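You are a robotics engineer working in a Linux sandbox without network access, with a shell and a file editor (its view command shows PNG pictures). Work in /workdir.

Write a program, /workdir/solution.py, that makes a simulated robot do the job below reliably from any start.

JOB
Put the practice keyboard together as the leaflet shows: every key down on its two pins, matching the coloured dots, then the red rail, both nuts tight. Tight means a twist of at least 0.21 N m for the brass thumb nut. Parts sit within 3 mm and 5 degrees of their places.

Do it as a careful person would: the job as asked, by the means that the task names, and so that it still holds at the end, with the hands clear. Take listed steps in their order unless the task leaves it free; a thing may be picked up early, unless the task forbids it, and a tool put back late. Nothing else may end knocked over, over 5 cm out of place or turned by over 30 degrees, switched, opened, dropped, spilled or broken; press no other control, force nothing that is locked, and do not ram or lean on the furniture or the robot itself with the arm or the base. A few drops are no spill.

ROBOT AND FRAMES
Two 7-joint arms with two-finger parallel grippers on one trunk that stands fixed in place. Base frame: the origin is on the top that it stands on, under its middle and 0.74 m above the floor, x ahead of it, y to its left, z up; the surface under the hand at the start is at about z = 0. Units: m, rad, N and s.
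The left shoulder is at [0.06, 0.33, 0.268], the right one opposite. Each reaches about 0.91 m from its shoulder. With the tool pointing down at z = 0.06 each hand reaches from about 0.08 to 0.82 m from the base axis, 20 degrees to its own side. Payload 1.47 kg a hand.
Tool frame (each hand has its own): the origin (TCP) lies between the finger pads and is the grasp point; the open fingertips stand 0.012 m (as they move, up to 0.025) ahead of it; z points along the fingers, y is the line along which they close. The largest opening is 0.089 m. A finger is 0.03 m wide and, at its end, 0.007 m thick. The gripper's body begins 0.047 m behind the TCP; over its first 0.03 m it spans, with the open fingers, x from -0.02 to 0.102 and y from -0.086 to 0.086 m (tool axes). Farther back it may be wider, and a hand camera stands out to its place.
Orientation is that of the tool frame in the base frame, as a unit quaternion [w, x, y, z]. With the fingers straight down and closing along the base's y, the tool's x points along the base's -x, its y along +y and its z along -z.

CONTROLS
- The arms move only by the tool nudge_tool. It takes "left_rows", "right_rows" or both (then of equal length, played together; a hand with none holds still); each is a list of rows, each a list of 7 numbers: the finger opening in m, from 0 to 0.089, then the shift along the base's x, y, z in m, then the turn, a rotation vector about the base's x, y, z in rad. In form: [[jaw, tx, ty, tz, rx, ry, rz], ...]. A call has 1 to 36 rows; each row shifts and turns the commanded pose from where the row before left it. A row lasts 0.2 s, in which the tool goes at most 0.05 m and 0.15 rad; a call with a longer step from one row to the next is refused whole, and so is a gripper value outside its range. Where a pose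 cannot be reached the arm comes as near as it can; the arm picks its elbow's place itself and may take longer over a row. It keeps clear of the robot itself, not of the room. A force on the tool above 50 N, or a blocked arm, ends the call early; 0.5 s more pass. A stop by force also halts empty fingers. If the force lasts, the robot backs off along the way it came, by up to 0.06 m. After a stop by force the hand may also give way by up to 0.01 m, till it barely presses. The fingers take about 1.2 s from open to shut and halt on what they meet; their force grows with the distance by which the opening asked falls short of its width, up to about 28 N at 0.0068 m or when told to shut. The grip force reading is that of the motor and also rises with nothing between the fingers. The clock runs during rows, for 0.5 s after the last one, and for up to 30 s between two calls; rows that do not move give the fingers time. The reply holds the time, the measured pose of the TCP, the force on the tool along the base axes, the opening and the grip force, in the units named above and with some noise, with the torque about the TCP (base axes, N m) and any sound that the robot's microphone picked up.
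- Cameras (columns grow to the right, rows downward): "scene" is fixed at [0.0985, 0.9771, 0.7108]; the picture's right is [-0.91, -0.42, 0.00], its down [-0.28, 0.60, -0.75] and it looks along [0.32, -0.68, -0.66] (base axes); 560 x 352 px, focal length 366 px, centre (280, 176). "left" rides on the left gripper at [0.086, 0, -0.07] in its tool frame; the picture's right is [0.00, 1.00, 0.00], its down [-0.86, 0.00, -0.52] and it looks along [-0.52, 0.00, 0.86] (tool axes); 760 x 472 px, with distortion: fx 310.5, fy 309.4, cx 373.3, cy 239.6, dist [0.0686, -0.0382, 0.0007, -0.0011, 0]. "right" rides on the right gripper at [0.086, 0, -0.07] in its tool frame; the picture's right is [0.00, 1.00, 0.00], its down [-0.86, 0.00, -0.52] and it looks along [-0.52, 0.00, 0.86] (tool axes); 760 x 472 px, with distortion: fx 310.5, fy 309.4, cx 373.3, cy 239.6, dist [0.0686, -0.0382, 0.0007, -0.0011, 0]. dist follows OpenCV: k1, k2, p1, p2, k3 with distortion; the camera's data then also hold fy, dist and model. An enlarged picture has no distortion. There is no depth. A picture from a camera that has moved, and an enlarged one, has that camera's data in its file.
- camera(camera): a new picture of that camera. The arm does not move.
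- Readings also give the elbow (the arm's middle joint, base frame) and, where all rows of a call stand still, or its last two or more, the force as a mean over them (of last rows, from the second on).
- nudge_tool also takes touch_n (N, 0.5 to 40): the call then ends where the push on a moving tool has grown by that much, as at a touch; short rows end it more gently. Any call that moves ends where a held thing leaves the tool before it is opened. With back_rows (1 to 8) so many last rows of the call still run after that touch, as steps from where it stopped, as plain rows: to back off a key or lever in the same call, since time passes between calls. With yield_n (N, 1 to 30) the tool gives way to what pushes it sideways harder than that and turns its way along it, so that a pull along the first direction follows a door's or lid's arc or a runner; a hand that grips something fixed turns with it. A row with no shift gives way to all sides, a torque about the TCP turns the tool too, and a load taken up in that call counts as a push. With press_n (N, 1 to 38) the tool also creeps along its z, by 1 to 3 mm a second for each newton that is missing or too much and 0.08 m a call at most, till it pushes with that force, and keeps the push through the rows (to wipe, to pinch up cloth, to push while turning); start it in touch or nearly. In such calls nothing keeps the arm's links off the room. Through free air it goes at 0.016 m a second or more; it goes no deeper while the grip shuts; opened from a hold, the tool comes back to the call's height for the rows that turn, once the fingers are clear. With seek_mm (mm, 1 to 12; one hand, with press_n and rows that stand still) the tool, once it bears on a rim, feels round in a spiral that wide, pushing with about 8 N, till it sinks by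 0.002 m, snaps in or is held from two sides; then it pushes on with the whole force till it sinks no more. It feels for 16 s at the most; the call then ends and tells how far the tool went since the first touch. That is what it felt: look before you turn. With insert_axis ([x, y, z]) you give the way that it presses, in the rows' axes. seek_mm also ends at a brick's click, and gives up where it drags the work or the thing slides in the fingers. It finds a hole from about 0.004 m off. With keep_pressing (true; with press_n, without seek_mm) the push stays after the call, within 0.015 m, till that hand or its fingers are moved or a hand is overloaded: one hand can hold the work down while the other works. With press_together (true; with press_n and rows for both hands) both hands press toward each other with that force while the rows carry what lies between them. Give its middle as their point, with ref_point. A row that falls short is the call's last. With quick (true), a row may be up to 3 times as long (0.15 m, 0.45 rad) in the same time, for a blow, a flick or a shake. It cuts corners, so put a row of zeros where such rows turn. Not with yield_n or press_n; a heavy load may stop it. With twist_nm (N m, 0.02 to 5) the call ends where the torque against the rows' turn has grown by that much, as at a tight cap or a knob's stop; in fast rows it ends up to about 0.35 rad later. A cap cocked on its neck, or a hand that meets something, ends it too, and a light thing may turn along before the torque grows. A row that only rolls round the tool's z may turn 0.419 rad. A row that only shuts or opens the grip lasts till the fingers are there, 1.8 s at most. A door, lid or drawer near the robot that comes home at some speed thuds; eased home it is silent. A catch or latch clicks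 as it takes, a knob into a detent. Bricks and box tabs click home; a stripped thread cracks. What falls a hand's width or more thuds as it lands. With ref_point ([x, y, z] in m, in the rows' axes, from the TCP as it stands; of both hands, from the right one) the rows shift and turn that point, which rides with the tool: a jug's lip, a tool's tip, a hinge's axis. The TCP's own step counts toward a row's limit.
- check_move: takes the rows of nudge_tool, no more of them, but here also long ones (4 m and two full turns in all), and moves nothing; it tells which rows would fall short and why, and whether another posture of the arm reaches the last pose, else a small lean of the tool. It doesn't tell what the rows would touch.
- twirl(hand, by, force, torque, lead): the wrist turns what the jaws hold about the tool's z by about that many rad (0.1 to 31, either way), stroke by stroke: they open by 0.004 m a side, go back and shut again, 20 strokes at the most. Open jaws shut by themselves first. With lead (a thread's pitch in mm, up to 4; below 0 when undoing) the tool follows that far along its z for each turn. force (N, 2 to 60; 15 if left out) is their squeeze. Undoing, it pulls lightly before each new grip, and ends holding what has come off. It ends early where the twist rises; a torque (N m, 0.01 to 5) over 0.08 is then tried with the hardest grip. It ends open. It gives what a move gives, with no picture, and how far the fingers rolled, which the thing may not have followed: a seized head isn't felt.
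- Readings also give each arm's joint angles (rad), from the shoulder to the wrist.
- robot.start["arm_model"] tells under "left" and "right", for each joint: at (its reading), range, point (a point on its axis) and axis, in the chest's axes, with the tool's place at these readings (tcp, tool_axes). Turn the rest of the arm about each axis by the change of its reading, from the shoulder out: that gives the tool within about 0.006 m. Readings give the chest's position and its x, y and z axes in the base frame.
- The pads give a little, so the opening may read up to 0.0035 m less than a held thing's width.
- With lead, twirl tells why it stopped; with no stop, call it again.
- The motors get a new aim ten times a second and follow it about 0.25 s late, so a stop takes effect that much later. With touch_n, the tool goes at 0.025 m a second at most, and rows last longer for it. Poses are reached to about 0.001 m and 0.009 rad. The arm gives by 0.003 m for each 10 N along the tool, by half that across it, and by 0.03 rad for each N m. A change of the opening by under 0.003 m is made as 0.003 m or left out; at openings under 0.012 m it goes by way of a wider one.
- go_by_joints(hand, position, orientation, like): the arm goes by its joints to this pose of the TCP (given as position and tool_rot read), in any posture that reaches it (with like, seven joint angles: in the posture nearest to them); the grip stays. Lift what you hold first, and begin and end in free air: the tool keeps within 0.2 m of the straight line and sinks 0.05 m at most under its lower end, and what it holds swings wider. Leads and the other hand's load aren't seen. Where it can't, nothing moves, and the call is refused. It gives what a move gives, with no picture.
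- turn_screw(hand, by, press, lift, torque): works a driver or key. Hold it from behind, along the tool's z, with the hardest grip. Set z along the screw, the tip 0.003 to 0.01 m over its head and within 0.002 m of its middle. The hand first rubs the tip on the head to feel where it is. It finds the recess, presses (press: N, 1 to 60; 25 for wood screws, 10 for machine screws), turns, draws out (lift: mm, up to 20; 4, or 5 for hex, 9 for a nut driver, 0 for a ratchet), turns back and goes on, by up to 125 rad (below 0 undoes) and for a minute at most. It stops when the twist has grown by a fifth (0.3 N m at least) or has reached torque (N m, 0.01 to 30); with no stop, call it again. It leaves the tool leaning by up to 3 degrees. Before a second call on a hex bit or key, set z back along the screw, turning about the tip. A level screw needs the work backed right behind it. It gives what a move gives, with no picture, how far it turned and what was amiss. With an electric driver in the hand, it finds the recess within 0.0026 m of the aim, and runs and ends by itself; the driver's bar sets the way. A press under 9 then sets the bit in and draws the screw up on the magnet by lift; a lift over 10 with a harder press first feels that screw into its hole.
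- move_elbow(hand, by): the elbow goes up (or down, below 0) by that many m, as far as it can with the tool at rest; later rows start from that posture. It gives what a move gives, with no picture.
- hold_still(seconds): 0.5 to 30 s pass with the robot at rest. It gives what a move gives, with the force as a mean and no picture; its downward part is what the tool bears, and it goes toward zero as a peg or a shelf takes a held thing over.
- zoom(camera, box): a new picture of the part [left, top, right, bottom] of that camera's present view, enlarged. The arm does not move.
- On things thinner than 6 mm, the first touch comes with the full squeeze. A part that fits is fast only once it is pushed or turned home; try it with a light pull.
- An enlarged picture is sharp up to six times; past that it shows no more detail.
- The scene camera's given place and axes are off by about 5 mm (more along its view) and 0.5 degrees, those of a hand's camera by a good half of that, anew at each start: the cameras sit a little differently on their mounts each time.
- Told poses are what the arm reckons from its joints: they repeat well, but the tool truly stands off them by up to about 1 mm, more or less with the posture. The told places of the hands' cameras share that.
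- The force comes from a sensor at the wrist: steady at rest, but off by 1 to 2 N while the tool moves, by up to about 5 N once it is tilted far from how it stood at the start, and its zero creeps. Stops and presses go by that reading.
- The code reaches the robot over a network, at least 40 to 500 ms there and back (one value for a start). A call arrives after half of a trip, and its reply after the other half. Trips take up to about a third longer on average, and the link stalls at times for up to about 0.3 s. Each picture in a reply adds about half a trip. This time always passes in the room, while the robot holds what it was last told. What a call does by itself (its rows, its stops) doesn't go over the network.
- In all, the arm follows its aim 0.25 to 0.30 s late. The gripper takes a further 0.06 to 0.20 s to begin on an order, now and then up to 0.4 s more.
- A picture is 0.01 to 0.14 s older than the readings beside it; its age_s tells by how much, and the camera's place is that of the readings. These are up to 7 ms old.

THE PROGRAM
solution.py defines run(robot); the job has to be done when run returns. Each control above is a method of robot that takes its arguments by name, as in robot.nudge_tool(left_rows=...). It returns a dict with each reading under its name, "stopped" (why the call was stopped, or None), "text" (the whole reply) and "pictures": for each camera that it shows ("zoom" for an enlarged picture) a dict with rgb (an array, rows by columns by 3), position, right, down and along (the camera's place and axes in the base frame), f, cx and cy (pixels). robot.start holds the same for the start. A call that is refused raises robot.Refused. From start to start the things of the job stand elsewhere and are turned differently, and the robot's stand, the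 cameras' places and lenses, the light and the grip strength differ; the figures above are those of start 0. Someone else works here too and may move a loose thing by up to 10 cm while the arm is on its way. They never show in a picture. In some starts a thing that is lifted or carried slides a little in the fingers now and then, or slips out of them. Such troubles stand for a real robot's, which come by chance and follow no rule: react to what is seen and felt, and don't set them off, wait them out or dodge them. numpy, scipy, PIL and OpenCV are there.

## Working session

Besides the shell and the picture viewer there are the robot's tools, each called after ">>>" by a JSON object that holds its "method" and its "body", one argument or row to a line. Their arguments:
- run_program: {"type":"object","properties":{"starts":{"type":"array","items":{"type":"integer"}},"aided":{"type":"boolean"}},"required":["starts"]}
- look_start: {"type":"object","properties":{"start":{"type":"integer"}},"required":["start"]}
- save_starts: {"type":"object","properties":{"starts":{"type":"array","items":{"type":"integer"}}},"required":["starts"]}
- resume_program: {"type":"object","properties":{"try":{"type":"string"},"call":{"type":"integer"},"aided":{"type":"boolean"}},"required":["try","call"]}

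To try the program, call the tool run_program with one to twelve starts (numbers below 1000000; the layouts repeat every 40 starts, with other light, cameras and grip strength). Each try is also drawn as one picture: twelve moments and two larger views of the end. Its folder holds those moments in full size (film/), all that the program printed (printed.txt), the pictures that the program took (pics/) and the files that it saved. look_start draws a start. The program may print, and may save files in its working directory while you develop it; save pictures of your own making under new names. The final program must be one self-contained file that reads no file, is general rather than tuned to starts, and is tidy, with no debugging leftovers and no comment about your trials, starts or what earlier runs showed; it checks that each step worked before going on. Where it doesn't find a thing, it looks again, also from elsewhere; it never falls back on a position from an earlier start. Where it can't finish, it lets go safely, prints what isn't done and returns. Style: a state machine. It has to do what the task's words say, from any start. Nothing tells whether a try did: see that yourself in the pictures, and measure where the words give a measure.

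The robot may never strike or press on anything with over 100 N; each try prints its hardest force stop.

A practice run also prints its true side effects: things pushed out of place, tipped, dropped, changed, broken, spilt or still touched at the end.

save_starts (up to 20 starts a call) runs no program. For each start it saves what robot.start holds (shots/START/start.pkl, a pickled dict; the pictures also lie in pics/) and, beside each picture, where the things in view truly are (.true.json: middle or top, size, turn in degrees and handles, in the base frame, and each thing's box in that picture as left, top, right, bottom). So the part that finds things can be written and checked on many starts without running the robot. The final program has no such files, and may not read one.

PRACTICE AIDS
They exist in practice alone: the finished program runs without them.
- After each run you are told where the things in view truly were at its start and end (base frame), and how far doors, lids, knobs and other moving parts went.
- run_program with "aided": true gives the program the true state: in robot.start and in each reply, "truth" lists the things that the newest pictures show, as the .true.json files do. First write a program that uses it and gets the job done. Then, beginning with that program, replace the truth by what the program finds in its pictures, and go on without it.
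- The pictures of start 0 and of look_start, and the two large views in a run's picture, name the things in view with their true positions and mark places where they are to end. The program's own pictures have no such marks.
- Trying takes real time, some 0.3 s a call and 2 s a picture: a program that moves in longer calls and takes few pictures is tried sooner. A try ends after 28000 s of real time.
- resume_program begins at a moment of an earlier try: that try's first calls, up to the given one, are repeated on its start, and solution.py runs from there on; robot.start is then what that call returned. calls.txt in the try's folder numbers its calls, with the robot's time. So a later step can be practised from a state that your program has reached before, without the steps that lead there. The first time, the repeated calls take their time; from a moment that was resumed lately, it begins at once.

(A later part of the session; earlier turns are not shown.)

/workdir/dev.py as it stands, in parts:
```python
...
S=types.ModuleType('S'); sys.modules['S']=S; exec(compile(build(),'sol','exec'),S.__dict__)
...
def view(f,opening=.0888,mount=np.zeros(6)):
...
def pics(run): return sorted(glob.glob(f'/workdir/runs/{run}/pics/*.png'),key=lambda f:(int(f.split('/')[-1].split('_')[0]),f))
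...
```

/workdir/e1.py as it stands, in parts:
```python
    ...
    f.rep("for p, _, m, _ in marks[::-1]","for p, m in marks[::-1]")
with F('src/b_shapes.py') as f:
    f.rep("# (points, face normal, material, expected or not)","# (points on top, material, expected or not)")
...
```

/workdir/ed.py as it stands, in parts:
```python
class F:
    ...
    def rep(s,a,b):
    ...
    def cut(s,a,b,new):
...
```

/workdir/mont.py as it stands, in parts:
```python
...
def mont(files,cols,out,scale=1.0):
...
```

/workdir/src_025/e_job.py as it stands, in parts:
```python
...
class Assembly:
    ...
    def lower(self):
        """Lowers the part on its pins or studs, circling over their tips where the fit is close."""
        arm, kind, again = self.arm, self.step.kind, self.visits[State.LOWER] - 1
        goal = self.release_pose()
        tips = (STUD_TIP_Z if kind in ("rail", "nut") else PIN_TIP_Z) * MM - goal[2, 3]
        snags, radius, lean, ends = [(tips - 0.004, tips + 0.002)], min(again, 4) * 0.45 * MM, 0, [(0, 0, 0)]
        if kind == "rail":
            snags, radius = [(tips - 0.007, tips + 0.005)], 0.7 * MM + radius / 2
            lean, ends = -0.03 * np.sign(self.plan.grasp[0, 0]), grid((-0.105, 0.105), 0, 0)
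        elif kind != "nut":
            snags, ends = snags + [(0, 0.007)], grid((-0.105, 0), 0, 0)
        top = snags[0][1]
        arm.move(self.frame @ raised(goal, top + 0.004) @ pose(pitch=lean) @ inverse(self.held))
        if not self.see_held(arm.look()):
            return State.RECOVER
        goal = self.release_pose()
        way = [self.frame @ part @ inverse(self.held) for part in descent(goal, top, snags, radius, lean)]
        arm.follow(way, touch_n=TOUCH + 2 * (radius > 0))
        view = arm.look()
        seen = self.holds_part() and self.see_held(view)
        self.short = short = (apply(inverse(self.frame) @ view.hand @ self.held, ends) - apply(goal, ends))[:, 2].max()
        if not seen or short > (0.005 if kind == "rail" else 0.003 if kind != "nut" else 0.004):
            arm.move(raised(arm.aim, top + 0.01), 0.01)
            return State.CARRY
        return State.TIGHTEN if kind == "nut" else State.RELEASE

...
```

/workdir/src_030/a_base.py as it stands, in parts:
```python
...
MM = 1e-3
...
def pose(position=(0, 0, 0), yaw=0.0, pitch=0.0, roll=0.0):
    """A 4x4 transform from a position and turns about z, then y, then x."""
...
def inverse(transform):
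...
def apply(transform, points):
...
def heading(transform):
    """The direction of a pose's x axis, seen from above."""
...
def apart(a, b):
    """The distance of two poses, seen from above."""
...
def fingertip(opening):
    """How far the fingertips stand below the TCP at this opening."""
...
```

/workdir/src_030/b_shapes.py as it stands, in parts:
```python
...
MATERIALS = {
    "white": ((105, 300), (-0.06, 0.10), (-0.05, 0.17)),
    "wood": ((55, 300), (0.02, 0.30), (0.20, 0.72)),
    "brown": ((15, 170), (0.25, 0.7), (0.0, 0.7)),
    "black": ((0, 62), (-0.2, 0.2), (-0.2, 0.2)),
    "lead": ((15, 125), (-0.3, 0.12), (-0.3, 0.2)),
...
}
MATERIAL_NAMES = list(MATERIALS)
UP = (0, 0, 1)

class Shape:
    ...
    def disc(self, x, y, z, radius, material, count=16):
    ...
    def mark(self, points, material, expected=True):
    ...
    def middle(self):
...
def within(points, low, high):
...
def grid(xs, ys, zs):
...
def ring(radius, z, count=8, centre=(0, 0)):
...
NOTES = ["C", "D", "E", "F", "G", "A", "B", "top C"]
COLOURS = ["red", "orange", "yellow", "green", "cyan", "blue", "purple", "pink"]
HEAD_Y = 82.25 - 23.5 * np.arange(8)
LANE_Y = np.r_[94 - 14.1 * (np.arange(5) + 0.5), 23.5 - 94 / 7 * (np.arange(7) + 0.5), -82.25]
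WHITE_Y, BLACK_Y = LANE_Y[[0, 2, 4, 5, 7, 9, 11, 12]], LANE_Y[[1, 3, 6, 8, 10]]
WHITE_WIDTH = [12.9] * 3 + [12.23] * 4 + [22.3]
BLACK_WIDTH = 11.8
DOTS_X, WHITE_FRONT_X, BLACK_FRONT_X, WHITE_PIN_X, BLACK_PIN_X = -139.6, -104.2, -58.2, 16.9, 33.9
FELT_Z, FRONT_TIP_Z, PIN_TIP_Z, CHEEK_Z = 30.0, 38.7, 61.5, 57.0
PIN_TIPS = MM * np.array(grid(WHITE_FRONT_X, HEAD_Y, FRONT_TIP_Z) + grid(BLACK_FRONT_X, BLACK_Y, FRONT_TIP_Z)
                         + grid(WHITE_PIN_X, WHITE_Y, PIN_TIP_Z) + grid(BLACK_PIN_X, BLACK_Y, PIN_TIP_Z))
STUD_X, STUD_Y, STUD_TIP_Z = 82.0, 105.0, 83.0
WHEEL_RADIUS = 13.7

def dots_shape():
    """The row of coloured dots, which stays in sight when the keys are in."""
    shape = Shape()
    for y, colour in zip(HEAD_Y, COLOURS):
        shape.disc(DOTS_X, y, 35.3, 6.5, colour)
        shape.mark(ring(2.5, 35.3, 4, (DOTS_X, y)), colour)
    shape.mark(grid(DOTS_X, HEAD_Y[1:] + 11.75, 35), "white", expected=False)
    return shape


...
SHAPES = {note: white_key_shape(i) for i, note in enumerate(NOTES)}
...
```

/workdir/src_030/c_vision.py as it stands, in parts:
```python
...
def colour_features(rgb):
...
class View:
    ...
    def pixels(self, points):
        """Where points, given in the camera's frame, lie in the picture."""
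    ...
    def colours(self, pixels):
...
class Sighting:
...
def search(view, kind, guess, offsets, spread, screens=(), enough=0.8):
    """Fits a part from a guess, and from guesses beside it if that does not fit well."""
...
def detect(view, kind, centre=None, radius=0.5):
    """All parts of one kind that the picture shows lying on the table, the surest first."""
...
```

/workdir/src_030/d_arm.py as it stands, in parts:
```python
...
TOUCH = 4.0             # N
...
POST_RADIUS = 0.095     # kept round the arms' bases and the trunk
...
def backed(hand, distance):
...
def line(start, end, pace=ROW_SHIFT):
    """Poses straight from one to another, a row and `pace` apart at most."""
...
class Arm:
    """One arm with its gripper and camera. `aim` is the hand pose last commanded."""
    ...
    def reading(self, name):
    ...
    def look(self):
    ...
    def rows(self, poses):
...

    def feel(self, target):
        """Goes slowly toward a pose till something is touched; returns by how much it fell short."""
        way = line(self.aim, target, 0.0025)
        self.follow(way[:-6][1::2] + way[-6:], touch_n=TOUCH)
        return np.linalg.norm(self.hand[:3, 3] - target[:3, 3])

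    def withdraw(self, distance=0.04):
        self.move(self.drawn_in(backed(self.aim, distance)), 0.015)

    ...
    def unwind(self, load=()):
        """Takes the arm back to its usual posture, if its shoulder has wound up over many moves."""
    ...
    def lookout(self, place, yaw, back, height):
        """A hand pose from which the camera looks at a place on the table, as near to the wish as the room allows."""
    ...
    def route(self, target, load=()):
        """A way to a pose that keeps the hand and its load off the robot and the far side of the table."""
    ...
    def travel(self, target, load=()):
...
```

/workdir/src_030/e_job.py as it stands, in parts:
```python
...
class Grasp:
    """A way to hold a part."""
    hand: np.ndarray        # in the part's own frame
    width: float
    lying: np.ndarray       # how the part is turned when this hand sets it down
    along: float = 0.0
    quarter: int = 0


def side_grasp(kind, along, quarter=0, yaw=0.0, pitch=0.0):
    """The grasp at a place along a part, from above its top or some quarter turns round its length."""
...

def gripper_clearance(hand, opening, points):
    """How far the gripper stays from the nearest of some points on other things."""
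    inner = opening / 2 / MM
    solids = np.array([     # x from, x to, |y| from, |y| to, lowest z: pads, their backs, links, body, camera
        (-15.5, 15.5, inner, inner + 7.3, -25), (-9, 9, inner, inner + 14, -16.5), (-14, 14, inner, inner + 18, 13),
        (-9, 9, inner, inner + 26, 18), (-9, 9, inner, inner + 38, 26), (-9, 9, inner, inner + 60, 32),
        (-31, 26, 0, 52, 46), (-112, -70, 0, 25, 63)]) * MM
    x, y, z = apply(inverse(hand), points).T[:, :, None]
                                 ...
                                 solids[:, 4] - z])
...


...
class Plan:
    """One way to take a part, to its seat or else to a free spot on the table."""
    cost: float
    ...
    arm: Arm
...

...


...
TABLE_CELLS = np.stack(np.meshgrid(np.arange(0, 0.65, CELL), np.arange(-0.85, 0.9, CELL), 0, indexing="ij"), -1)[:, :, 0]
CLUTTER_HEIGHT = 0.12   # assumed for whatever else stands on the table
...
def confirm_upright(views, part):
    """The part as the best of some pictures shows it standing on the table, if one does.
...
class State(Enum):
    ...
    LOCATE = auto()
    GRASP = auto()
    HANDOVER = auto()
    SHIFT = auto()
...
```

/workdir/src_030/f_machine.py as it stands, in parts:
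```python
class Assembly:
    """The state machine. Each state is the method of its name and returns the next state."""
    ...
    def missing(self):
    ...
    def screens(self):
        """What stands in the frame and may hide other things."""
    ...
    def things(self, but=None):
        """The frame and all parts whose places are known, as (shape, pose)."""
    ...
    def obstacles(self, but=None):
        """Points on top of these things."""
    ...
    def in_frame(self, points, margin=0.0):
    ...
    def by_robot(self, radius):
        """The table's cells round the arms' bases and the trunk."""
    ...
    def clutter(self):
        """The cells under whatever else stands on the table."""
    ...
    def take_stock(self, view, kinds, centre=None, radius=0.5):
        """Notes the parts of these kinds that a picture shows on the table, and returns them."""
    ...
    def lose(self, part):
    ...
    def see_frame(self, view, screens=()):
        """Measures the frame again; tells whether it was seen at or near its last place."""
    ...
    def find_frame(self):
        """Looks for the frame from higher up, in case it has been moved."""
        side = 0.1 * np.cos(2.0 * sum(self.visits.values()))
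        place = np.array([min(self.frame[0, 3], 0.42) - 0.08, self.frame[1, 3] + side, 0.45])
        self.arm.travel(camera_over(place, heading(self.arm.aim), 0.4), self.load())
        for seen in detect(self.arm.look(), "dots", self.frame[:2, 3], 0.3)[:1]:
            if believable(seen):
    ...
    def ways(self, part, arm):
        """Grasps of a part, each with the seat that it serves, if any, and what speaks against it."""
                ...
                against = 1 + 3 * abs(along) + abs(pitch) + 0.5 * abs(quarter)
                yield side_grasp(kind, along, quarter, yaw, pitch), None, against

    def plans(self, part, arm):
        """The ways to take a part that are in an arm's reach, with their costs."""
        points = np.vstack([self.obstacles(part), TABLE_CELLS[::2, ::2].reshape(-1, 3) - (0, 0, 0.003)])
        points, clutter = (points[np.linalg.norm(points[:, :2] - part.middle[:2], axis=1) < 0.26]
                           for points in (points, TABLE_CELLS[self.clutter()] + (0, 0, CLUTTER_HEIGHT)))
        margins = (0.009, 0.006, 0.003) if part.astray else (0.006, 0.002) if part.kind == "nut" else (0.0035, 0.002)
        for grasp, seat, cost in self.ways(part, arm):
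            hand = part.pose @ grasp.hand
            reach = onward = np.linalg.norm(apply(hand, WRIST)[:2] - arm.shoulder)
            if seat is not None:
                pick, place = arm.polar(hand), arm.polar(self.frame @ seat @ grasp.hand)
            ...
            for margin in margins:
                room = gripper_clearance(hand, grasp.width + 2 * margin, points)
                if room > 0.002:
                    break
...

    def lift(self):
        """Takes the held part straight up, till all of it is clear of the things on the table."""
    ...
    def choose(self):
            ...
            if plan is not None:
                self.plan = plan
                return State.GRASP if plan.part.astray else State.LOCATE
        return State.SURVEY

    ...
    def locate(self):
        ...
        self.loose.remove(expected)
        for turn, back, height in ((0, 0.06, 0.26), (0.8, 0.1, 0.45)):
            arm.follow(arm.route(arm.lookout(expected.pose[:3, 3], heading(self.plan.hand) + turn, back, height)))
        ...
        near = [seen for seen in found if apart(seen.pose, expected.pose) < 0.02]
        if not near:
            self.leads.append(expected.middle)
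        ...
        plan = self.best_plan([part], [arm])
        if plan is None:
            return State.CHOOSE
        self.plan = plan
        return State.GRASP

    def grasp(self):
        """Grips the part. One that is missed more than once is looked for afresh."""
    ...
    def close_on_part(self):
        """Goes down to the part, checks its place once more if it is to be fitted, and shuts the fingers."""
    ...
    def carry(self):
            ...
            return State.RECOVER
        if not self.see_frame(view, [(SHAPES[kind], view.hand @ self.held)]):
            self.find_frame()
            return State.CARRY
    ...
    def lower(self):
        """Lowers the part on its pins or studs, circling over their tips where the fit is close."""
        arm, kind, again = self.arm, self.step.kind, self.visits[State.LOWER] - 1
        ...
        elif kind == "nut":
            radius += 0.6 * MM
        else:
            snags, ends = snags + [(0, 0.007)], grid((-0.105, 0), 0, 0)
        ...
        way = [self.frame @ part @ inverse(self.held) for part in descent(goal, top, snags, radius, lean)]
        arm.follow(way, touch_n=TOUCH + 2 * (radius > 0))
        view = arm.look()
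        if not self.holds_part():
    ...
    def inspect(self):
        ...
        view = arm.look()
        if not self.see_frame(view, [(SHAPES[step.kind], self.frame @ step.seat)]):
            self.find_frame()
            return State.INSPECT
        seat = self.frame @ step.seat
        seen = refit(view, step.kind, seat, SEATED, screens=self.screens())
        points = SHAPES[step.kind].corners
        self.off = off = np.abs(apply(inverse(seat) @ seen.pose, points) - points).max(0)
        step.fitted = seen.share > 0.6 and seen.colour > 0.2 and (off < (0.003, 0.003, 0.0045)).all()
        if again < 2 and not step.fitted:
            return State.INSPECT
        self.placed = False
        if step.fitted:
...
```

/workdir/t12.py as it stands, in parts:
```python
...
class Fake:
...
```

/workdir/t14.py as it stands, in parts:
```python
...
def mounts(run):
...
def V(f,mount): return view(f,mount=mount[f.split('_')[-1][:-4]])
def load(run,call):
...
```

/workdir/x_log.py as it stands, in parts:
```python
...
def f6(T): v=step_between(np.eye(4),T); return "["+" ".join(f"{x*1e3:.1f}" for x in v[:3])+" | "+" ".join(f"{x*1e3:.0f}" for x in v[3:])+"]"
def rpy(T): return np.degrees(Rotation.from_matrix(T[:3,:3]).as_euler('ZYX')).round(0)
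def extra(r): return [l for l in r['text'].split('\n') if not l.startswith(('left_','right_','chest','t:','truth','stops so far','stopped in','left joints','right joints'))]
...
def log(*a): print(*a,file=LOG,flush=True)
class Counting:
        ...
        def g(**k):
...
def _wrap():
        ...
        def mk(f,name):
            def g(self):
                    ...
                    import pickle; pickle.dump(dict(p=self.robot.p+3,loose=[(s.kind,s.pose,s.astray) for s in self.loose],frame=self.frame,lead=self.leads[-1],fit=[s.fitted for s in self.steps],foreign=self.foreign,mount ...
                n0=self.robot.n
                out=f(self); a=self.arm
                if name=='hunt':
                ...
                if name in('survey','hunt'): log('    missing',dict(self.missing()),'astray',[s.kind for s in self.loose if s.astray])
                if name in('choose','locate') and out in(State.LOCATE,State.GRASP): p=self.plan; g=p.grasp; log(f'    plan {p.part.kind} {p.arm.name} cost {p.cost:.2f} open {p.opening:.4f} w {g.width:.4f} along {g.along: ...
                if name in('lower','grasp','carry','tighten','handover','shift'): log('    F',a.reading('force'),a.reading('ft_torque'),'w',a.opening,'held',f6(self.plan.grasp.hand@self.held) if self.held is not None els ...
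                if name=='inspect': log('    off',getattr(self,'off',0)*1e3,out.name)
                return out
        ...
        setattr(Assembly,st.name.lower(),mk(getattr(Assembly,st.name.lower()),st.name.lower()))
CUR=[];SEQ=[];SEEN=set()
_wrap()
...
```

```bash
cd /workdir; python3 dev.py >/dev/null; python3 - <<'EOF'
from t14 import *
A,views,H=load('030_start9',362)
print(len(views),A.frame[:3,3],S.heading(A.frame))
mont([v.rgb.astype(np.uint8) for v in views[:4]],2,'v/a.png',1)
EOF
```

```text
4 [0.3977312  0.08405478 0.00134017] 0.018784212301267193
```

View /workdir/v/a.png

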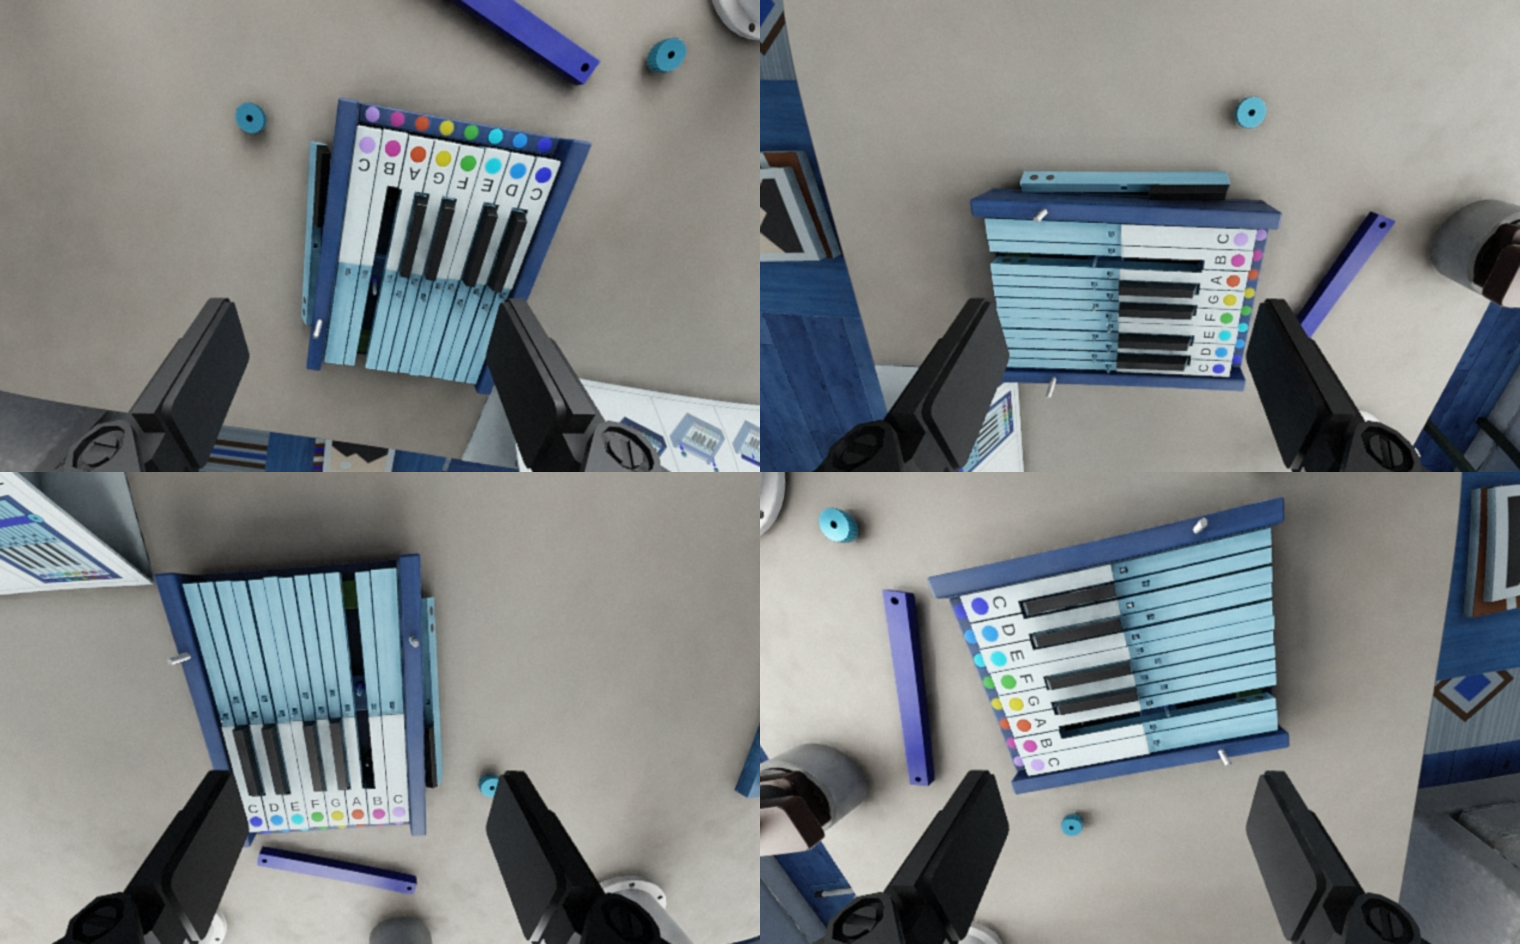

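```bash
cd /workdir; cat ed.py | head -30; grep -n "p9[6-9] \|p10[0-9] \|p110 " runs/030_start11/log.txt | cut -c1-150 | head -30; python3 - <<'EOF'
from t14 import *
P=pics('030_start11')
mont([cv2.imread(P[i]) for i in (97,99,100,101,103,105)],3,'v/a.png',.7)
EOF
```

```text
class F:
    def __init__(s,p): s.p='/workdir/'+p; s.s=open(s.p).read()
    def __enter__(s): return s
    def __exit__(s,t,*a):
        if t is None: open(s.p,'w').write(s.s)
    def rep(s,a,b):
        assert s.s.count(a)==1,(s.s.count(a),a); s.s=s.s.replace(a,b)
    def cut(s,a,b,new):
        assert s.s.count(a)==1,(s.s.count(a),a)
        i=s.s.index(a); j=s.s.index(b,i) if b else len(s.s); s.s=s.s[:i]+new+s.s[j:]
253:    p96 search top C [0.3 0.3 -0.3 | -0 -2 -3] sh 0.96 e 1.00 n 72 col 0.66
254:    p96 search dots [0.2 0.6 0.0 | 0 0 1] sh 0.74 e 1.00 n 78 col 0.00
255:    p96 fit frame [0.1 0.2 0.1 | -0 0 1] sh 0.61 e 0.88 n 106 col 0.00
258:    p97 search top C [-0.7 -0.5 0.2 | 0 0 2] sh 0.82 e 0.86 n 71 col 0.65
259:    p98 search top C [0.4 -0.0 0.0 | -0 2 -2] sh 0.85 e 0.86 n 71 col 0.65
263:    p99 search dots [-0.0 -0.6 -0.2 | 0 -0 -1] sh 0.56 e 0.88 n 104 col 0.00
264:    p100 detect dots 
267:    p101 search dots [0.0 -0.3 -0.2 | 0 -0 -0] sh 0.29 e 0.40 n 113 col 0.00
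268:    p102 detect dots 
271:    p103 search dots [-0.3 -0.3 -0.0 | 0 -0 -1] sh 0.28 e 0.31 n 128 col 0.00
272:    p104 detect dots 
275:    p105 search dots [-0.1 -0.5 -0.1 | 0 -0 -1] sh 0.52 e 0.75 n 104 col 0.00
276:    p106 detect dots 
279:    p107 search dots [-0.1 -0.2 -0.2 | 0 -0 -1] sh 0.40 e 0.45 n 117 col 0.00
280:    p108 detect dots 
283:    p109 search dots [-0.4 -0.0 -0.1 | 0 -0 -0] sh 0.30 e 0.29 n 128 col 0.00
284:    p110 detect dots 
```

View /workdir/v/a.png

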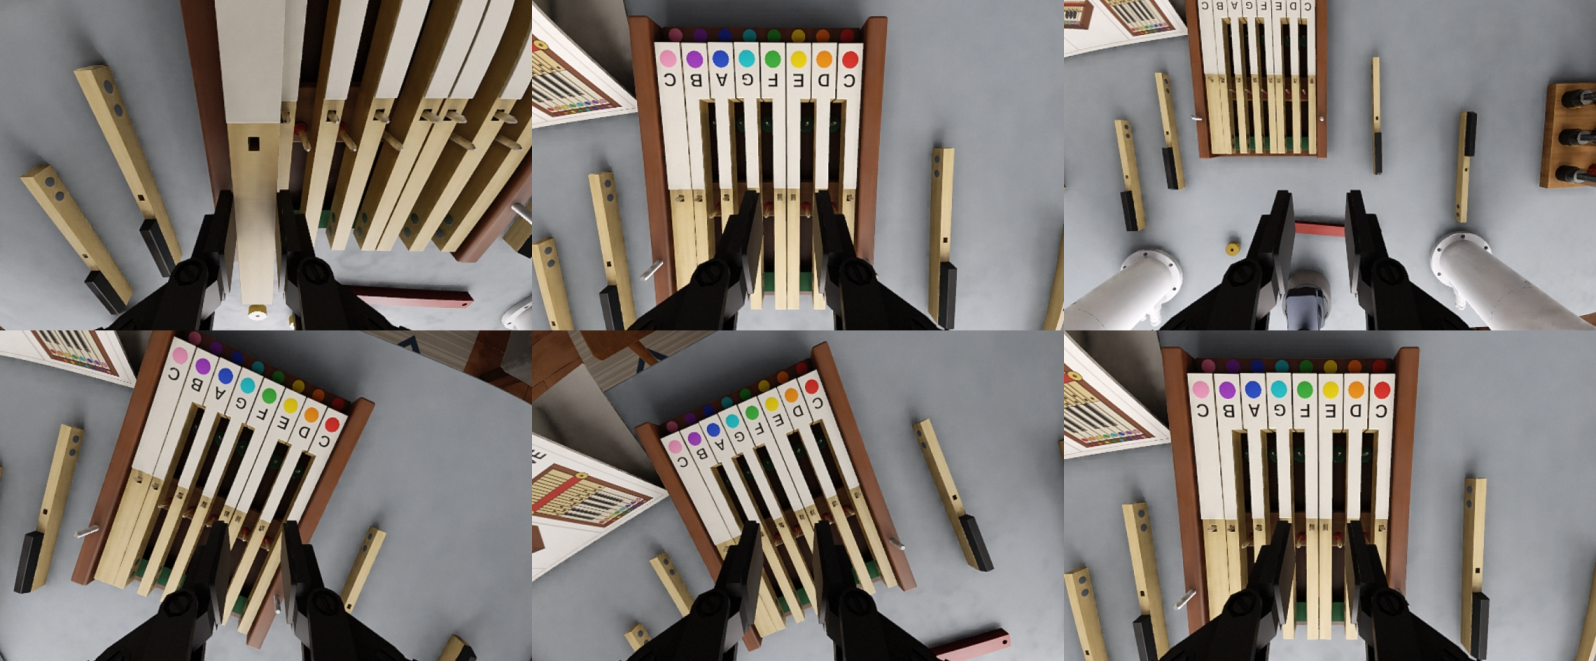

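```bash
cd /workdir; cat > t25.py <<'EOF'
from t14 import *
run='030_start11'; P=pics(run); M=mounts(run)
L=open(f'runs/{run}/log.txt').read()
frame=S.pose((.456,.0473,0.0004),3.087)
A=S.Assembly(Fake(pickle.load(open('shots/11/start.pkl','rb'))))
for s in A.steps[:8]: s.fitted=True
A.frame=frame
for i in (96,99,101,103,105,107,109):
    v=V(P[i],M); A.frame=frame
    seen=S.search(v,'dots',frame,S.ROUND_ABOUT,S.STANDING,A.screens(),.7)
    print(i,P[i][-14:],f6(S.inverse(frame)@seen.pose),round(seen.share,2),seen.count,round(seen.colour,2))
    if i in(101,103):
        pts=S.apply(S.inverse(v.camera)@frame,[(-.142,y*1e-3,.0353) for y in S.HEAD_Y])
        for c,f in zip(S.COLOURS,S.colour_features(v.colours(v.pixels(pts)))): print('    ',c,f.round(2),S.MATERIALS[c])
EOF
python3 t25.py
```

```text
96 s/337_left.png [-1.08 0.16 0.15 | 0.1 0.1 1.8] 0.48 120 0.0
99 s/346_left.png [-1.09 -0.49 0.04 | 0.0 0.0 1.2] 0.46 128 0.0
101 s/351_left.png [-0.98 -0.24 0.01 | 0.0 -0.0 1.7] 0.27 124 0.0
     red [31.62  1.69  0.08] ((60, 200), (0.85, 1.9), (-0.1, 0.4))
     orange [50.27  0.92  1.21] ((80, 230), (0.3, 0.72), (0.75, 2.4))
     yellow [62.31  0.28  2.09] ((90, 240), (-0.05, 0.2), (0.95, 3.5))
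     green [31.33 -1.12  1.15] ((65, 210), (-1.4, -0.5), (0.55, 1.4))
     cyan [ 5.32e+01 -1.54e+00 -4.00e-02] ((80, 240), (-2.5, -0.5), (-0.2, 0.15))
     blue [34.29 -0.3  -1.26] ((55, 210), (-0.8, -0.15), (-1.2, -0.5))
     purple [46.06  1.07 -1.26] ((65, 230), (0.45, 1.2), (-1.4, -0.55))
     pink [62.93  0.82 -0.3 ] ((110, 250), (0.22, 0.58), (-0.34, -0.05))
103 s/355_left.png [-1.33 -0.28 0.11 | 0.0 0.1 1.3] 0.28 128 0.0
     red [32.66  1.71  0.09] ((60, 200), (0.85, 1.9), (-0.1, 0.4))
     orange [48.97  0.92  1.26] ((80, 230), (0.3, 0.72), (0.75, 2.4))
     yellow [60.83  0.26  1.98] ((90, 240), (-0.05, 0.2), (0.95, 3.5))
     green [31.11 -1.13  1.23] ((65, 210), (-1.4, -0.5), (0.55, 1.4))
     cyan [ 5.109e+01 -1.590e+00 -5.000e-02] ((80, 240), (-2.5, -0.5), (-0.2, 0.15))
     blue [33.65 -0.34 -1.22] ((55, 210), (-0.8, -0.15), (-1.2, -0.5))
     purple [44.15  1.12 -1.31] ((65, 230), (0.45, 1.2), (-1.4, -0.55))
     pink [61.44  0.82 -0.3 ] ((110, 250), (0.22, 0.58), (-0.34, -0.05))
105 s/359_left.png [-1.11 -0.34 0.07 | 0.0 0.0 2.0] 0.43 128 0.0
107 s/363_left.png [-1.14 -0.08 -0.00 | 0.0 -0.0 2.0] 0.38 125 0.0
109 s/367_left.png [-1.41 -0.01 0.05 | 0.0 0.0 1.7] 0.3 128 0.0
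```

```bash
cd /workdir; python3 - <<'EOF'
from ed import F
with F('src/b_shapes.py') as f:
    f.rep('''MATERIAL_NAMES = list(MATERIALS)
''','''COLOURS = ["red", "orange", "yellow", "green", "cyan", "blue", "purple", "pink"]


def shaded(ranges):
    """A colour's ranges, widened to take in its darker and deeper look in shadow."""
    (dark, bright), *tints = ranges
    return [(0.4 * dark, bright)] + [(min(low, 1.5 * low), max(high, 1.5 * high)) for low, high in tints]


MATERIALS.update({f"shaded {colour}": shaded(MATERIALS[colour]) for colour in COLOURS})
MATERIAL_NAMES = list(MATERIALS)
''')
    f.rep('''COLOURS = ["red", "orange", "yellow", "green", "cyan", "blue", "purple", "pink"]
HEAD_Y''','HEAD_Y')
    f.rep('''        shape.disc(DOTS_X, y, 35.3, 6.5, colour)
        shape.mark(ring(2.5, 35.3, 4, (DOTS_X, y)), colour)''','''        shape.disc(DOTS_X, y, 35.3, 6.5, f"shaded {colour}")
        shape.mark(ring(2.5, 35.3, 4, (DOTS_X, y)), f"shaded {colour}")''')
EOF
python3 dev.py >/dev/null; python3 t25.py | grep -v "^     "
cat > t26.py <<'EOF'
from t14 import *
import sys
for st in (1,2,3,4,5,9,11,17,19,26,29,36):
    P=pics(f'030_start{st}'); t=time.time(); v=view(P[3])
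    print(st,[(np.round(s.pose[:2,3],3).tolist(),round(s.share,2),round(s.colour,2),s.count) for s in S.detect(v,'dots')],f'{time.time()-t:.1f}')
EOF
python3 t26.py
```

```text
96 s/337_left.png [-1.13 0.52 0.23 | 0.1 0.1 4.7] 0.57 124 0.0
99 s/346_left.png [-1.28 -0.37 -0.01 | 0.1 -0.1 2.0] 0.86 128 0.94
101 s/351_left.png [-1.01 -0.18 -0.01 | 0.0 -0.0 2.1] 0.91 124 0.87
103 s/355_left.png [-1.31 -0.26 0.16 | 0.0 0.1 1.4] 0.9 128 0.92
105 s/359_left.png [-1.21 -0.28 0.07 | 0.0 -0.0 2.4] 0.88 128 0.94
107 s/363_left.png [-1.18 -0.03 -0.03 | 0.0 -0.0 2.4] 0.9 125 0.91
109 s/367_left.png [-1.41 0.06 0.06 | 0.0 0.0 2.2] 0.9 128 0.94
1 [([0.405, 0.084], np.float64(0.94), np.float64(0.94), 128)] 0.3
2 [] 0.2
3 [] 0.1
4 [([0.431, 0.103], np.float64(0.88), np.float64(0.94), 128)] 0.3
5 [([0.453, -0.105], np.float64(0.93), np.float64(0.9), 107), ([0.453, -0.105], np.float64(0.93), np.float64(0.9), 107)] 0.3
9 [([0.396, 0.082], np.float64(0.95), np.float64(0.94), 128)] 0.2
11 [([0.456, 0.043], np.float64(0.96), np.float64(0.94), 128), ([0.456, 0.043], np.float64(0.96), np.float64(0.94), 128)] 0.3
17 [([0.416, -0.2], np.float64(0.91), np.float64(0.94), 128)] 0.5
19 [([0.4, -0.107], np.float64(0.95), np.float64(0.94), 128)] 0.4
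26 [] 0.2
29 [] 0.1
36 [([0.41, 0.378], np.float64(0.95), np.float64(0.94), 128), ([0.41, 0.378], np.float64(0.95), np.float64(0.94), 128)] 0.4
```

```bash
cd /workdir; python3 - <<'EOF'
from ed import F
with F('src/d_arm.py') as f:
    f.rep('''    def withdraw(self''','''    def seek(self):
        """Presses the held part on the rim that it bears on, and feels round till it sinks in."""
        self.reply = self.robot.nudge_tool(**{f"{self.name}_rows": self.rows([self.aim] * 5)}, press_n=5, seek_mm=4)
        self.aim = self.hand

    def withdraw(self''')
with F('src/e_job.py') as f:
    f.rep('''    """A way to hold a part."""''','''    """A way to hold a part, or to push it with the shut fingers."""''')
    f.rep('''    lying: np.ndarray       # how the part is turned when this hand sets it down
    along: float = 0.0
    quarter: int = 0
''','''    lying: np.ndarray = None    # how the part is turned when this hand sets it down
    along: float = 0.0
    quarter: int = 0
    stroke: np.ndarray = None   # of a push, in the base frame
''')
    f.rep('''def gripper_clearance(''','''def pushes(part, others):
    """Pushes that drive a hemmed-in part lengthwise, till its far end stands free of some points on other things."""
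    half = np.ptp(SHAPES[part.kind].corners[:, 0]) / 2
    for way in (0, np.pi):
        track = pose((*part.middle[:2], 0), heading(part.pose) + way)
        ahead = apply(inverse(track), others)[:, :2] - (half, 0)
        free = [far for far in np.arange(0.04, 0.15, 0.01)
                if not within(ahead, (far - 0.04, -0.035), (far + 0.02, 0.035)).any()]
        stances = grid((-np.pi / 2, np.pi / 2), (0, 0.3, -0.3), np.arange(-14, 15, 7) * MM)
        for far, (yaw, lean, aside) in itertools.product(free[:1], stances):
            tips = track @ pose((-half - 0.024, aside, 0.004 + 0.015 * abs(np.sin(lean))), yaw, lean)
            hand = inverse(part.pose) @ backed(tips, fingertip(0))
            yield Grasp(hand, 0, stroke=(far + 0.01) * track[:3, 0]), far + abs(lean) + 20 * abs(aside)


def gripper_clearance(''')
    f.rep('''    """One way to take a part, to its seat or else to a free spot on the table."""''','''    """One way to move a part, to its seat or else to a free spot on the table."""''')
    f.rep('''    GRASP = auto()
''','''    PUSH = auto()
    GRASP = auto()
''')
with F('src/f_machine.py') as f:
    f.cut('''        side = 0.1 * np.cos(2.0 * sum''','''        for seen in detect(self.arm.look(), "dots"''','''        place = apply(self.frame, (DOTS_X * MM, 0.12 * np.cos(2.0 * sum(self.visits.values())), 0))
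        self.arm.travel(self.arm.lookout(place, heading(self.arm.aim), 0.06, 0.45), self.load())
''')
    f.rep('''                yield side_grasp(kind, along, quarter, yaw, pitch), None, against
''','''                yield side_grasp(kind, along, quarter, yaw, pitch), None, against
        if part.middle[2] < 0.03 and not self.in_frame(part.middle):
            others = np.vstack([self.obstacles(part), TABLE_CELLS[self.foreign | self.by_robot(POST_RADIUS)]])
            yield from ((push, None, 3 + against) for push, against in pushes(part, others))
''')
    f.rep('''        points, clutter = (points[np.linalg.norm(points[:, :2] - part.middle[:2], axis=1) < 0.26]
                           for points in (points, TABLE_CELLS[self.clutter()] + (0, 0, CLUTTER_HEIGHT)))
        margins = (0.009, 0.006, 0.003) if part.astray else (0.006, 0.002) if part.kind == "nut" else (0.0035, 0.002)
        for grasp, seat, cost in self.ways(part, arm):
            hand = part.pose @ grasp.hand
''','''        points, clutter = (points[np.linalg.norm(points[:, :2] - part.middle[:2], axis=1) < 0.26]
                           for points in (points, TABLE_CELLS[self.clutter()] + (0, 0, CLUTTER_HEIGHT)))
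        usual = (0.009, 0.006, 0.003) if part.astray else (0.006, 0.002) if part.kind == "nut" else (0.0035, 0.002)
        for grasp, seat, cost in self.ways(part, arm):
            hand = part.pose @ grasp.hand
            margins, way = (usual, [hand]) if grasp.width else ((0,), line(hand, pose(grasp.stroke) @ hand, 0.02) + [hand])
''')
    f.rep('''                room = gripper_clearance(hand, grasp.width + 2 * margin, points)
''','''                room = min(gripper_clearance(there, grasp.width + 2 * margin, points) for there in way)
''')
    f.rep('''    def lift(self):''','''    def adopt(self, plan):
        """Returns the state that begins to carry out a plan."""
        self.plan = plan
        return State.GRASP if plan.grasp.width else State.PUSH

    def lift(self):''')
    f.rep('''                self.plan = plan
                return State.GRASP if plan.part.astray else State.LOCATE
''','''                first = self.adopt(plan)
                return first if plan.part.astray else State.LOCATE
''')
    f.cut('''        for turn, back, height in ((0, 0.06, 0.26)''','''        if not near:''','''        yaw = heading(self.plan.hand) + 0.6 * np.sin(2.0 * self.visits[State.HUNT])
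        for turn, back, height in ((0, 0.06, 0.26), (0.8, 0.1, 0.45)):
            arm.follow(arm.route(arm.lookout(expected.pose[:3, 3], yaw + turn, back, height)))
            view = arm.look()
            found = self.take_stock(view, [expected.kind], expected.pose[:2, 3], 0.28)
            if self.missing()[expected.kind]:
                found += filter(None, [confirm_upright([view], expected)])
            near = [seen for seen in found if apart(seen.pose, expected.pose) < 0.02]
            if near or not self.missing()[expected.kind]:
                break
''')
    f.rep('''        if plan is None:
            return State.CHOOSE
        self.plan = plan
        return State.GRASP

''','''        return State.CHOOSE if plan is None else self.adopt(plan)

    def push(self):
        """Pushes a part that the fingers cannot get round out into the open, where it is looked for afresh."""
        arm, plan = self.arm, self.plan
        arm.unwind()
        self.failed.append(plan.hand)
        if self.close_on_part():
            arm.feel(pose(plan.grasp.stroke) @ arm.aim)
            plan.part.pose = pose(plan.grasp.stroke) @ plan.part.pose
        self.lose(plan.part)
        arm.withdraw()
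        return State.CHOOSE

''')
    f.rep('''[(SHAPES[kind], view.hand @ self.held)]):
            self.find_frame()''','''[(SHAPES[kind], view.hand @ self.held)]) and again % 3 < 2:
            self.find_frame()''')
    f.rep('''        """Lowers the part on its pins or studs, circling over their tips where the fit is close."""''','''        """Lowers the part on its pins or studs, feeling round over their tips where the fit is close."""''')
    f.rep('''            radius += 0.6 * MM
''','''            radius = 0
''')
    f.rep('''        arm.follow(way, touch_n=TOUCH + 2 * (radius > 0))
''','''        if kind != "nut":
            arm.follow(way, touch_n=TOUCH + 2 * (radius > 0))
        elif arm.feel(way[-1], 0.001) > 0.0035:
            arm.seek()
''')
    f.rep('''        if not self.see_frame(view, [(SHAPES[step.kind], self.frame @ step.seat)]):
            self.find_frame()
            return State.INSPECT
        seat''','''        framed = self.see_frame(view, [(SHAPES[step.kind], self.frame @ step.seat)])
        seat''')
    f.rep('''        self.off = off = np.abs(apply(inverse(seat) @ seen.pose, points) - points).max(0)
        step.fitted = seen.share > 0.6 and seen.colour > 0.2 and (off < (0.003, 0.003, 0.0045)).all()
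        if again < 2 and not step.fitted:
            return State.INSPECT
''','''        self.off = off = apply(inverse(seat) @ seen.pose, points) - points
        down = off[:, 2].max() < (0.002 if step.kind == "nut" else 0.0045)
        step.fitted = seen.share > 0.6 and seen.colour > 0.2 and down and np.abs(off[:, :2]).max() < 0.003
        if not step.fitted and not framed:
            self.find_frame()
        if not step.fitted and (again < 2 or not framed):
            return State.INSPECT
''')
with F('src/d_arm.py') as f:
    f.rep('''    def feel(self, target):''','''    def feel(self, target, pace=0.0025):''')
    f.rep('''        way = line(self.aim, target, 0.0025)''','''        way = line(self.aim, target, pace)''')
with F('x_log.py') as f:
    f.rep("getattr(self,'off',0)*1e3","np.abs(self.off[:,:2]).max(0)*1e3,(self.off[:,2].min()*1e3).round(1),(self.off[:,2].max()*1e3).round(1)")
    f.rep("out in(State.LOCATE,State.GRASP)","out in(State.LOCATE,State.GRASP,State.PUSH)")
    f.rep("left {np.degrees(np.arccos(min(g.lying[2,2],1))):.0f}'","left {np.degrees(np.arccos(min(g.lying[2,2],1))) if g.width else 0:.0f} {g.stroke if not g.width else str()}'")
    f.rep("CUR=[];SEQ=[]","""_follow=Arm.follow
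def follow(self,poses,**k):
    ok=_follow(self,poses,**k)
    if not ok and not self.reply['stopped']: log('      ~ miss',self.name,f6(inverse(poses[-1])@self.hand),self.reading('force'))
    return ok
Arm.follow=follow
CUR=[];SEQ=[]""")
EOF
python3 dev.py >/dev/null; cat > t27.py <<'EOF'
from t14 import *
A,views,H=load('030_start9',362)
A.foreign=H['foreign']; A.viewed=np.ones_like(A.bare); A.loose=[S.Sighting(k,p,astray=a) for k,p,a in H['found']]
A.step=A.steps[12]
part=[s for s in A.loose if s.astray][0]
t=time.time()
for p in sorted([p for a in A.arms for p in A.plans(part,a)],key=lambda p:p.cost)[:8]:
    print(p.arm.name,round(p.cost,2),(p.hand[:3,3]*1e3).round(0),rpy(p.hand).round(0),p.grasp.stroke)
print(time.time()-t)
part=[s for s in A.loose if s.kind=='rail'][0]; A.step=A.steps[13]; t=time.time()
for p in sorted([p for a in A.arms for p in A.plans(part,a)],key=lambda p:p.cost)[:2]:
    print(p.arm.name,round(p.cost,2),(p.hand[:3,3]*1e3).round(0),rpy(p.hand).round(0),p.grasp.stroke)
print(time.time()-t)
EOF
python3 t27.py
```

```text
right 3.59 [273. -57.  29.] [-86.   0.   0.] [0.08977106 0.0064153  0.        ]
right 3.59 [273. -57.  29.] [94.  0.  0.] [0.08977106 0.0064153  0.        ]
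left 3.69 [273. -57.  29.] [-86.   0.   0.] [0.08977106 0.0064153  0.        ]
left 3.69 [273. -57.  29.] [94.  0.  0.] [0.08977106 0.0064153  0.        ]
right 3.7 [274. -64.  29.] [-86.   0.   0.] [0.08977106 0.0064153  0.        ]
right 3.7 [274. -64.  29.] [94.  0.  0.] [0.08977106 0.0064153  0.        ]
right 3.79 [273. -57.  32.] [-86.  17.  -0.] [0.08977106 0.0064153  0.        ]
right 3.79 [273. -57.  32.] [ 94. -17.   0.] [0.08977106 0.0064153  0.        ]
5.836583852767944
left 0.55 [158.  99.  30.] [-107.   -0.    0.] None
left 0.57 [163. 114.  30.] [-107.   -0.    0.] None
1.5276048183441162
```

```bash
cd /workdir; python3 - <<'EOF'
from ed import F
with F('x_log.py') as f:
    f.rep("                n0=self.robot.n\n","""                if name=='choose':
                    import pickle,zlib; open(f'state{self.robot.n}.z','wb').write(zlib.compress(pickle.dumps(dict(p=self.robot.p+3,loose=[(s.kind,s.pose,s.share,s.ends,s.count,s.colour,s.astray) for s in self.loose],frame=self.frame,leads=self.leads,fit=[s.fitted for s in self.steps],foreign=self.foreign,viewed=self.viewed,bare=self.bare,field=self.field,unfound=self.unfound,arm=self.arm.name,mount={b.name:b.mount_error for b in self.arms}))))
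                n0=self.robot.n
""")
EOF
cat > mkresume.py <<'EOF'
"""python3 mkresume.py RUN CALL [extra.py] : solution.py that goes on from a saved state"""
import sys,pickle,zlib,base64,os,subprocess,numpy as np
run,call=sys.argv[1:3]; st=int(run.split('start')[1])%40
f=f'runs/{run}/state{call}.z'
if os.path.exists(f): H=pickle.loads(zlib.decompress(open(f,'rb').read()))
else:
    H=pickle.load(open(f'runs/{run}/hunt{call}.pkl','rb')); F=H['foreign']; field=np.zeros_like(F); field[:104,50:290]=True
    H=dict(loose=[(k,p,.9,.9,100,.9,a) for k,p,a in H['loose']],frame=H['frame'],leads=[H['lead']],fit=H['fit'],foreign=F,viewed=np.ones_like(F),bare=~F,field=field,unfound={},arm='right',mount=H['mount'])
s0=pickle.load(open(f'shots/{st}/start.pkl','rb')); H['model']={k:s0[k] for k in('arm_model','chest position')}
blob=base64.b64encode(zlib.compress(pickle.dumps(H))).decode()
open('x_tmp.py','w').write(open('x_log.py').read()+(open(sys.argv[3]).read() if len(sys.argv)>3 else '')+f'''
import pickle,zlib,base64
def run(robot):
    H=pickle.loads(zlib.decompress(base64.b64decode("{blob}")))
    r=Counting(robot); r.start=dict(robot.hold_still(seconds=.5),**H['model']); CUR.append(r); A=Assembly(r); CUR.append(A); t=time.time()
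    A.frame,A.leads,A.foreign,A.viewed,A.bare,A.field,A.unfound=H['frame'],H['leads'],H['foreign'],H['viewed'],H['bare'],H['field'],Counter(H['unfound'])
    A.loose=[Sighting(*x) for x in H['loose']]
    for s,f in zip(A.steps,H['fit']): s.fitted=f
    for a in A.arms:
        a.mount_error,a.calibrated=H['mount'][a.name],True
        if a.name==H['arm']: A.arm=a
    first=[1]; o=A.orient
    A.orient=lambda: State.CHOOSE if first and first.pop() else o()
    A.run()
    print('fitted',sum(s.fitted for s in A.steps),{{k[:4]:v for k,v in Counter(SEQ).items()}},f'real {{time.time()-t:.0f}} cpu {{time.process_time():.0f}}')
''')
subprocess.run(['python3','dev.py','x_tmp.py'])
EOF
python3 mkresume.py 030_start9 362; python3 -c "import ast;ast.parse(open('solution.py').read())"
```

```text
(no output)
```

>>> {"method": "resume_program", "body": {
  "try": "030_start9",
  "call": 362,
  "aided": true
}}

```text
start 9: the program ran to its end; ended at 1673 s after 418 calls; force stops 0; side effects: none; picture: runs/033_start9/film.png
truly, at the start (base frame, m): key frame middle [0.401, 0.084, 0.042], turned -89.0 degrees; white c key middle [0.408, -0.196, 0.011], turned -90.0 degrees; white d key middle [0.331, 0.352, 0.011], turned 90.0 degrees; white e key middle [0.366, -0.068, 0.011], turned -90.0 degrees; white f key middle [0.441, -0.285, 0.011], turned -91.0 degrees; white g key middle [0.363, 0.233, 0.011], turned -88.0 degrees; white a key middle [0.352, -0.347, 0.011], turned -83.0 degrees; white b key middle [0.331, 0.501, 0.011], turned -94.0 degrees; white top c key middle [0.384, 0.402, 0.011], turned -93.0 degrees; black key middle [0.384, 0.29, 0.017], turned -92.0 degrees; black key middle [0.34, 0.597, 0.017], turned -76.0 degrees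; black key middle [0.363, 0.451, 0.017], turned -86.0 degrees; black key middle [0.448, -0.107, 0.017], turned -89.0 degrees; black key middle [0.416, -0.243, 0.017], turned -91.0 degrees; key stop rail middle [0.155, 0.084, 0.007], turned 73.0 degrees; brass thumb nut middle [0.161, 0.255, 0.008], turned -166.0 degrees
truly, at the end (base frame, m): key frame middle [0.399, 0.082, 0.042], turned -89.0 degrees; white c key middle [0.403, 0.165, 0.042], turned -89.0 degrees; white d key middle [0.404, 0.141, 0.042], turned -89.0 degrees; white e key middle [0.403, 0.118, 0.042], turned -89.0 degrees; white f key middle [0.405, 0.095, 0.042], turned -89.0 degrees; white g key middle [0.405, 0.071, 0.042], turned -89.0 degrees; white a key middle [0.405, 0.048, 0.042], turned -89.0 degrees; white b key middle [0.405, 0.024, 0.042], turned -89.0 degrees; white top c key middle [0.406, 0.001, 0.042], turned -89.0 degrees; black key middle [0.429, 0.156, 0.048], turned -89.0 degrees; black key middle [0.429, 0.086, 0.048], turned -89.0 degrees; black key middle [0.429, 0.128, 0.048], turned -89.0 degrees; black key middle [0.431, 0.059, 0.048], turned -89.0 degrees; black key middle [0.43, 0.033, 0.048], turned -89.0 degrees; key stop rail middle [0.478, 0.084, 0.064], turned 91.0 degrees; brass thumb nut middle [0.48, -0.021, 0.079], turned 44.0 degrees
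fitted 16 {'choo': 16, 'hunt': 5, 'push': 1, 'loca': 9, 'gras': 9, 'shif': 2, 'reco': 2, 'carr': 7, 'lowe': 7, 'rele': 4, 'insp': 4, 'tigh': 3, 'fini': 1} real 2071 cpu 76
```

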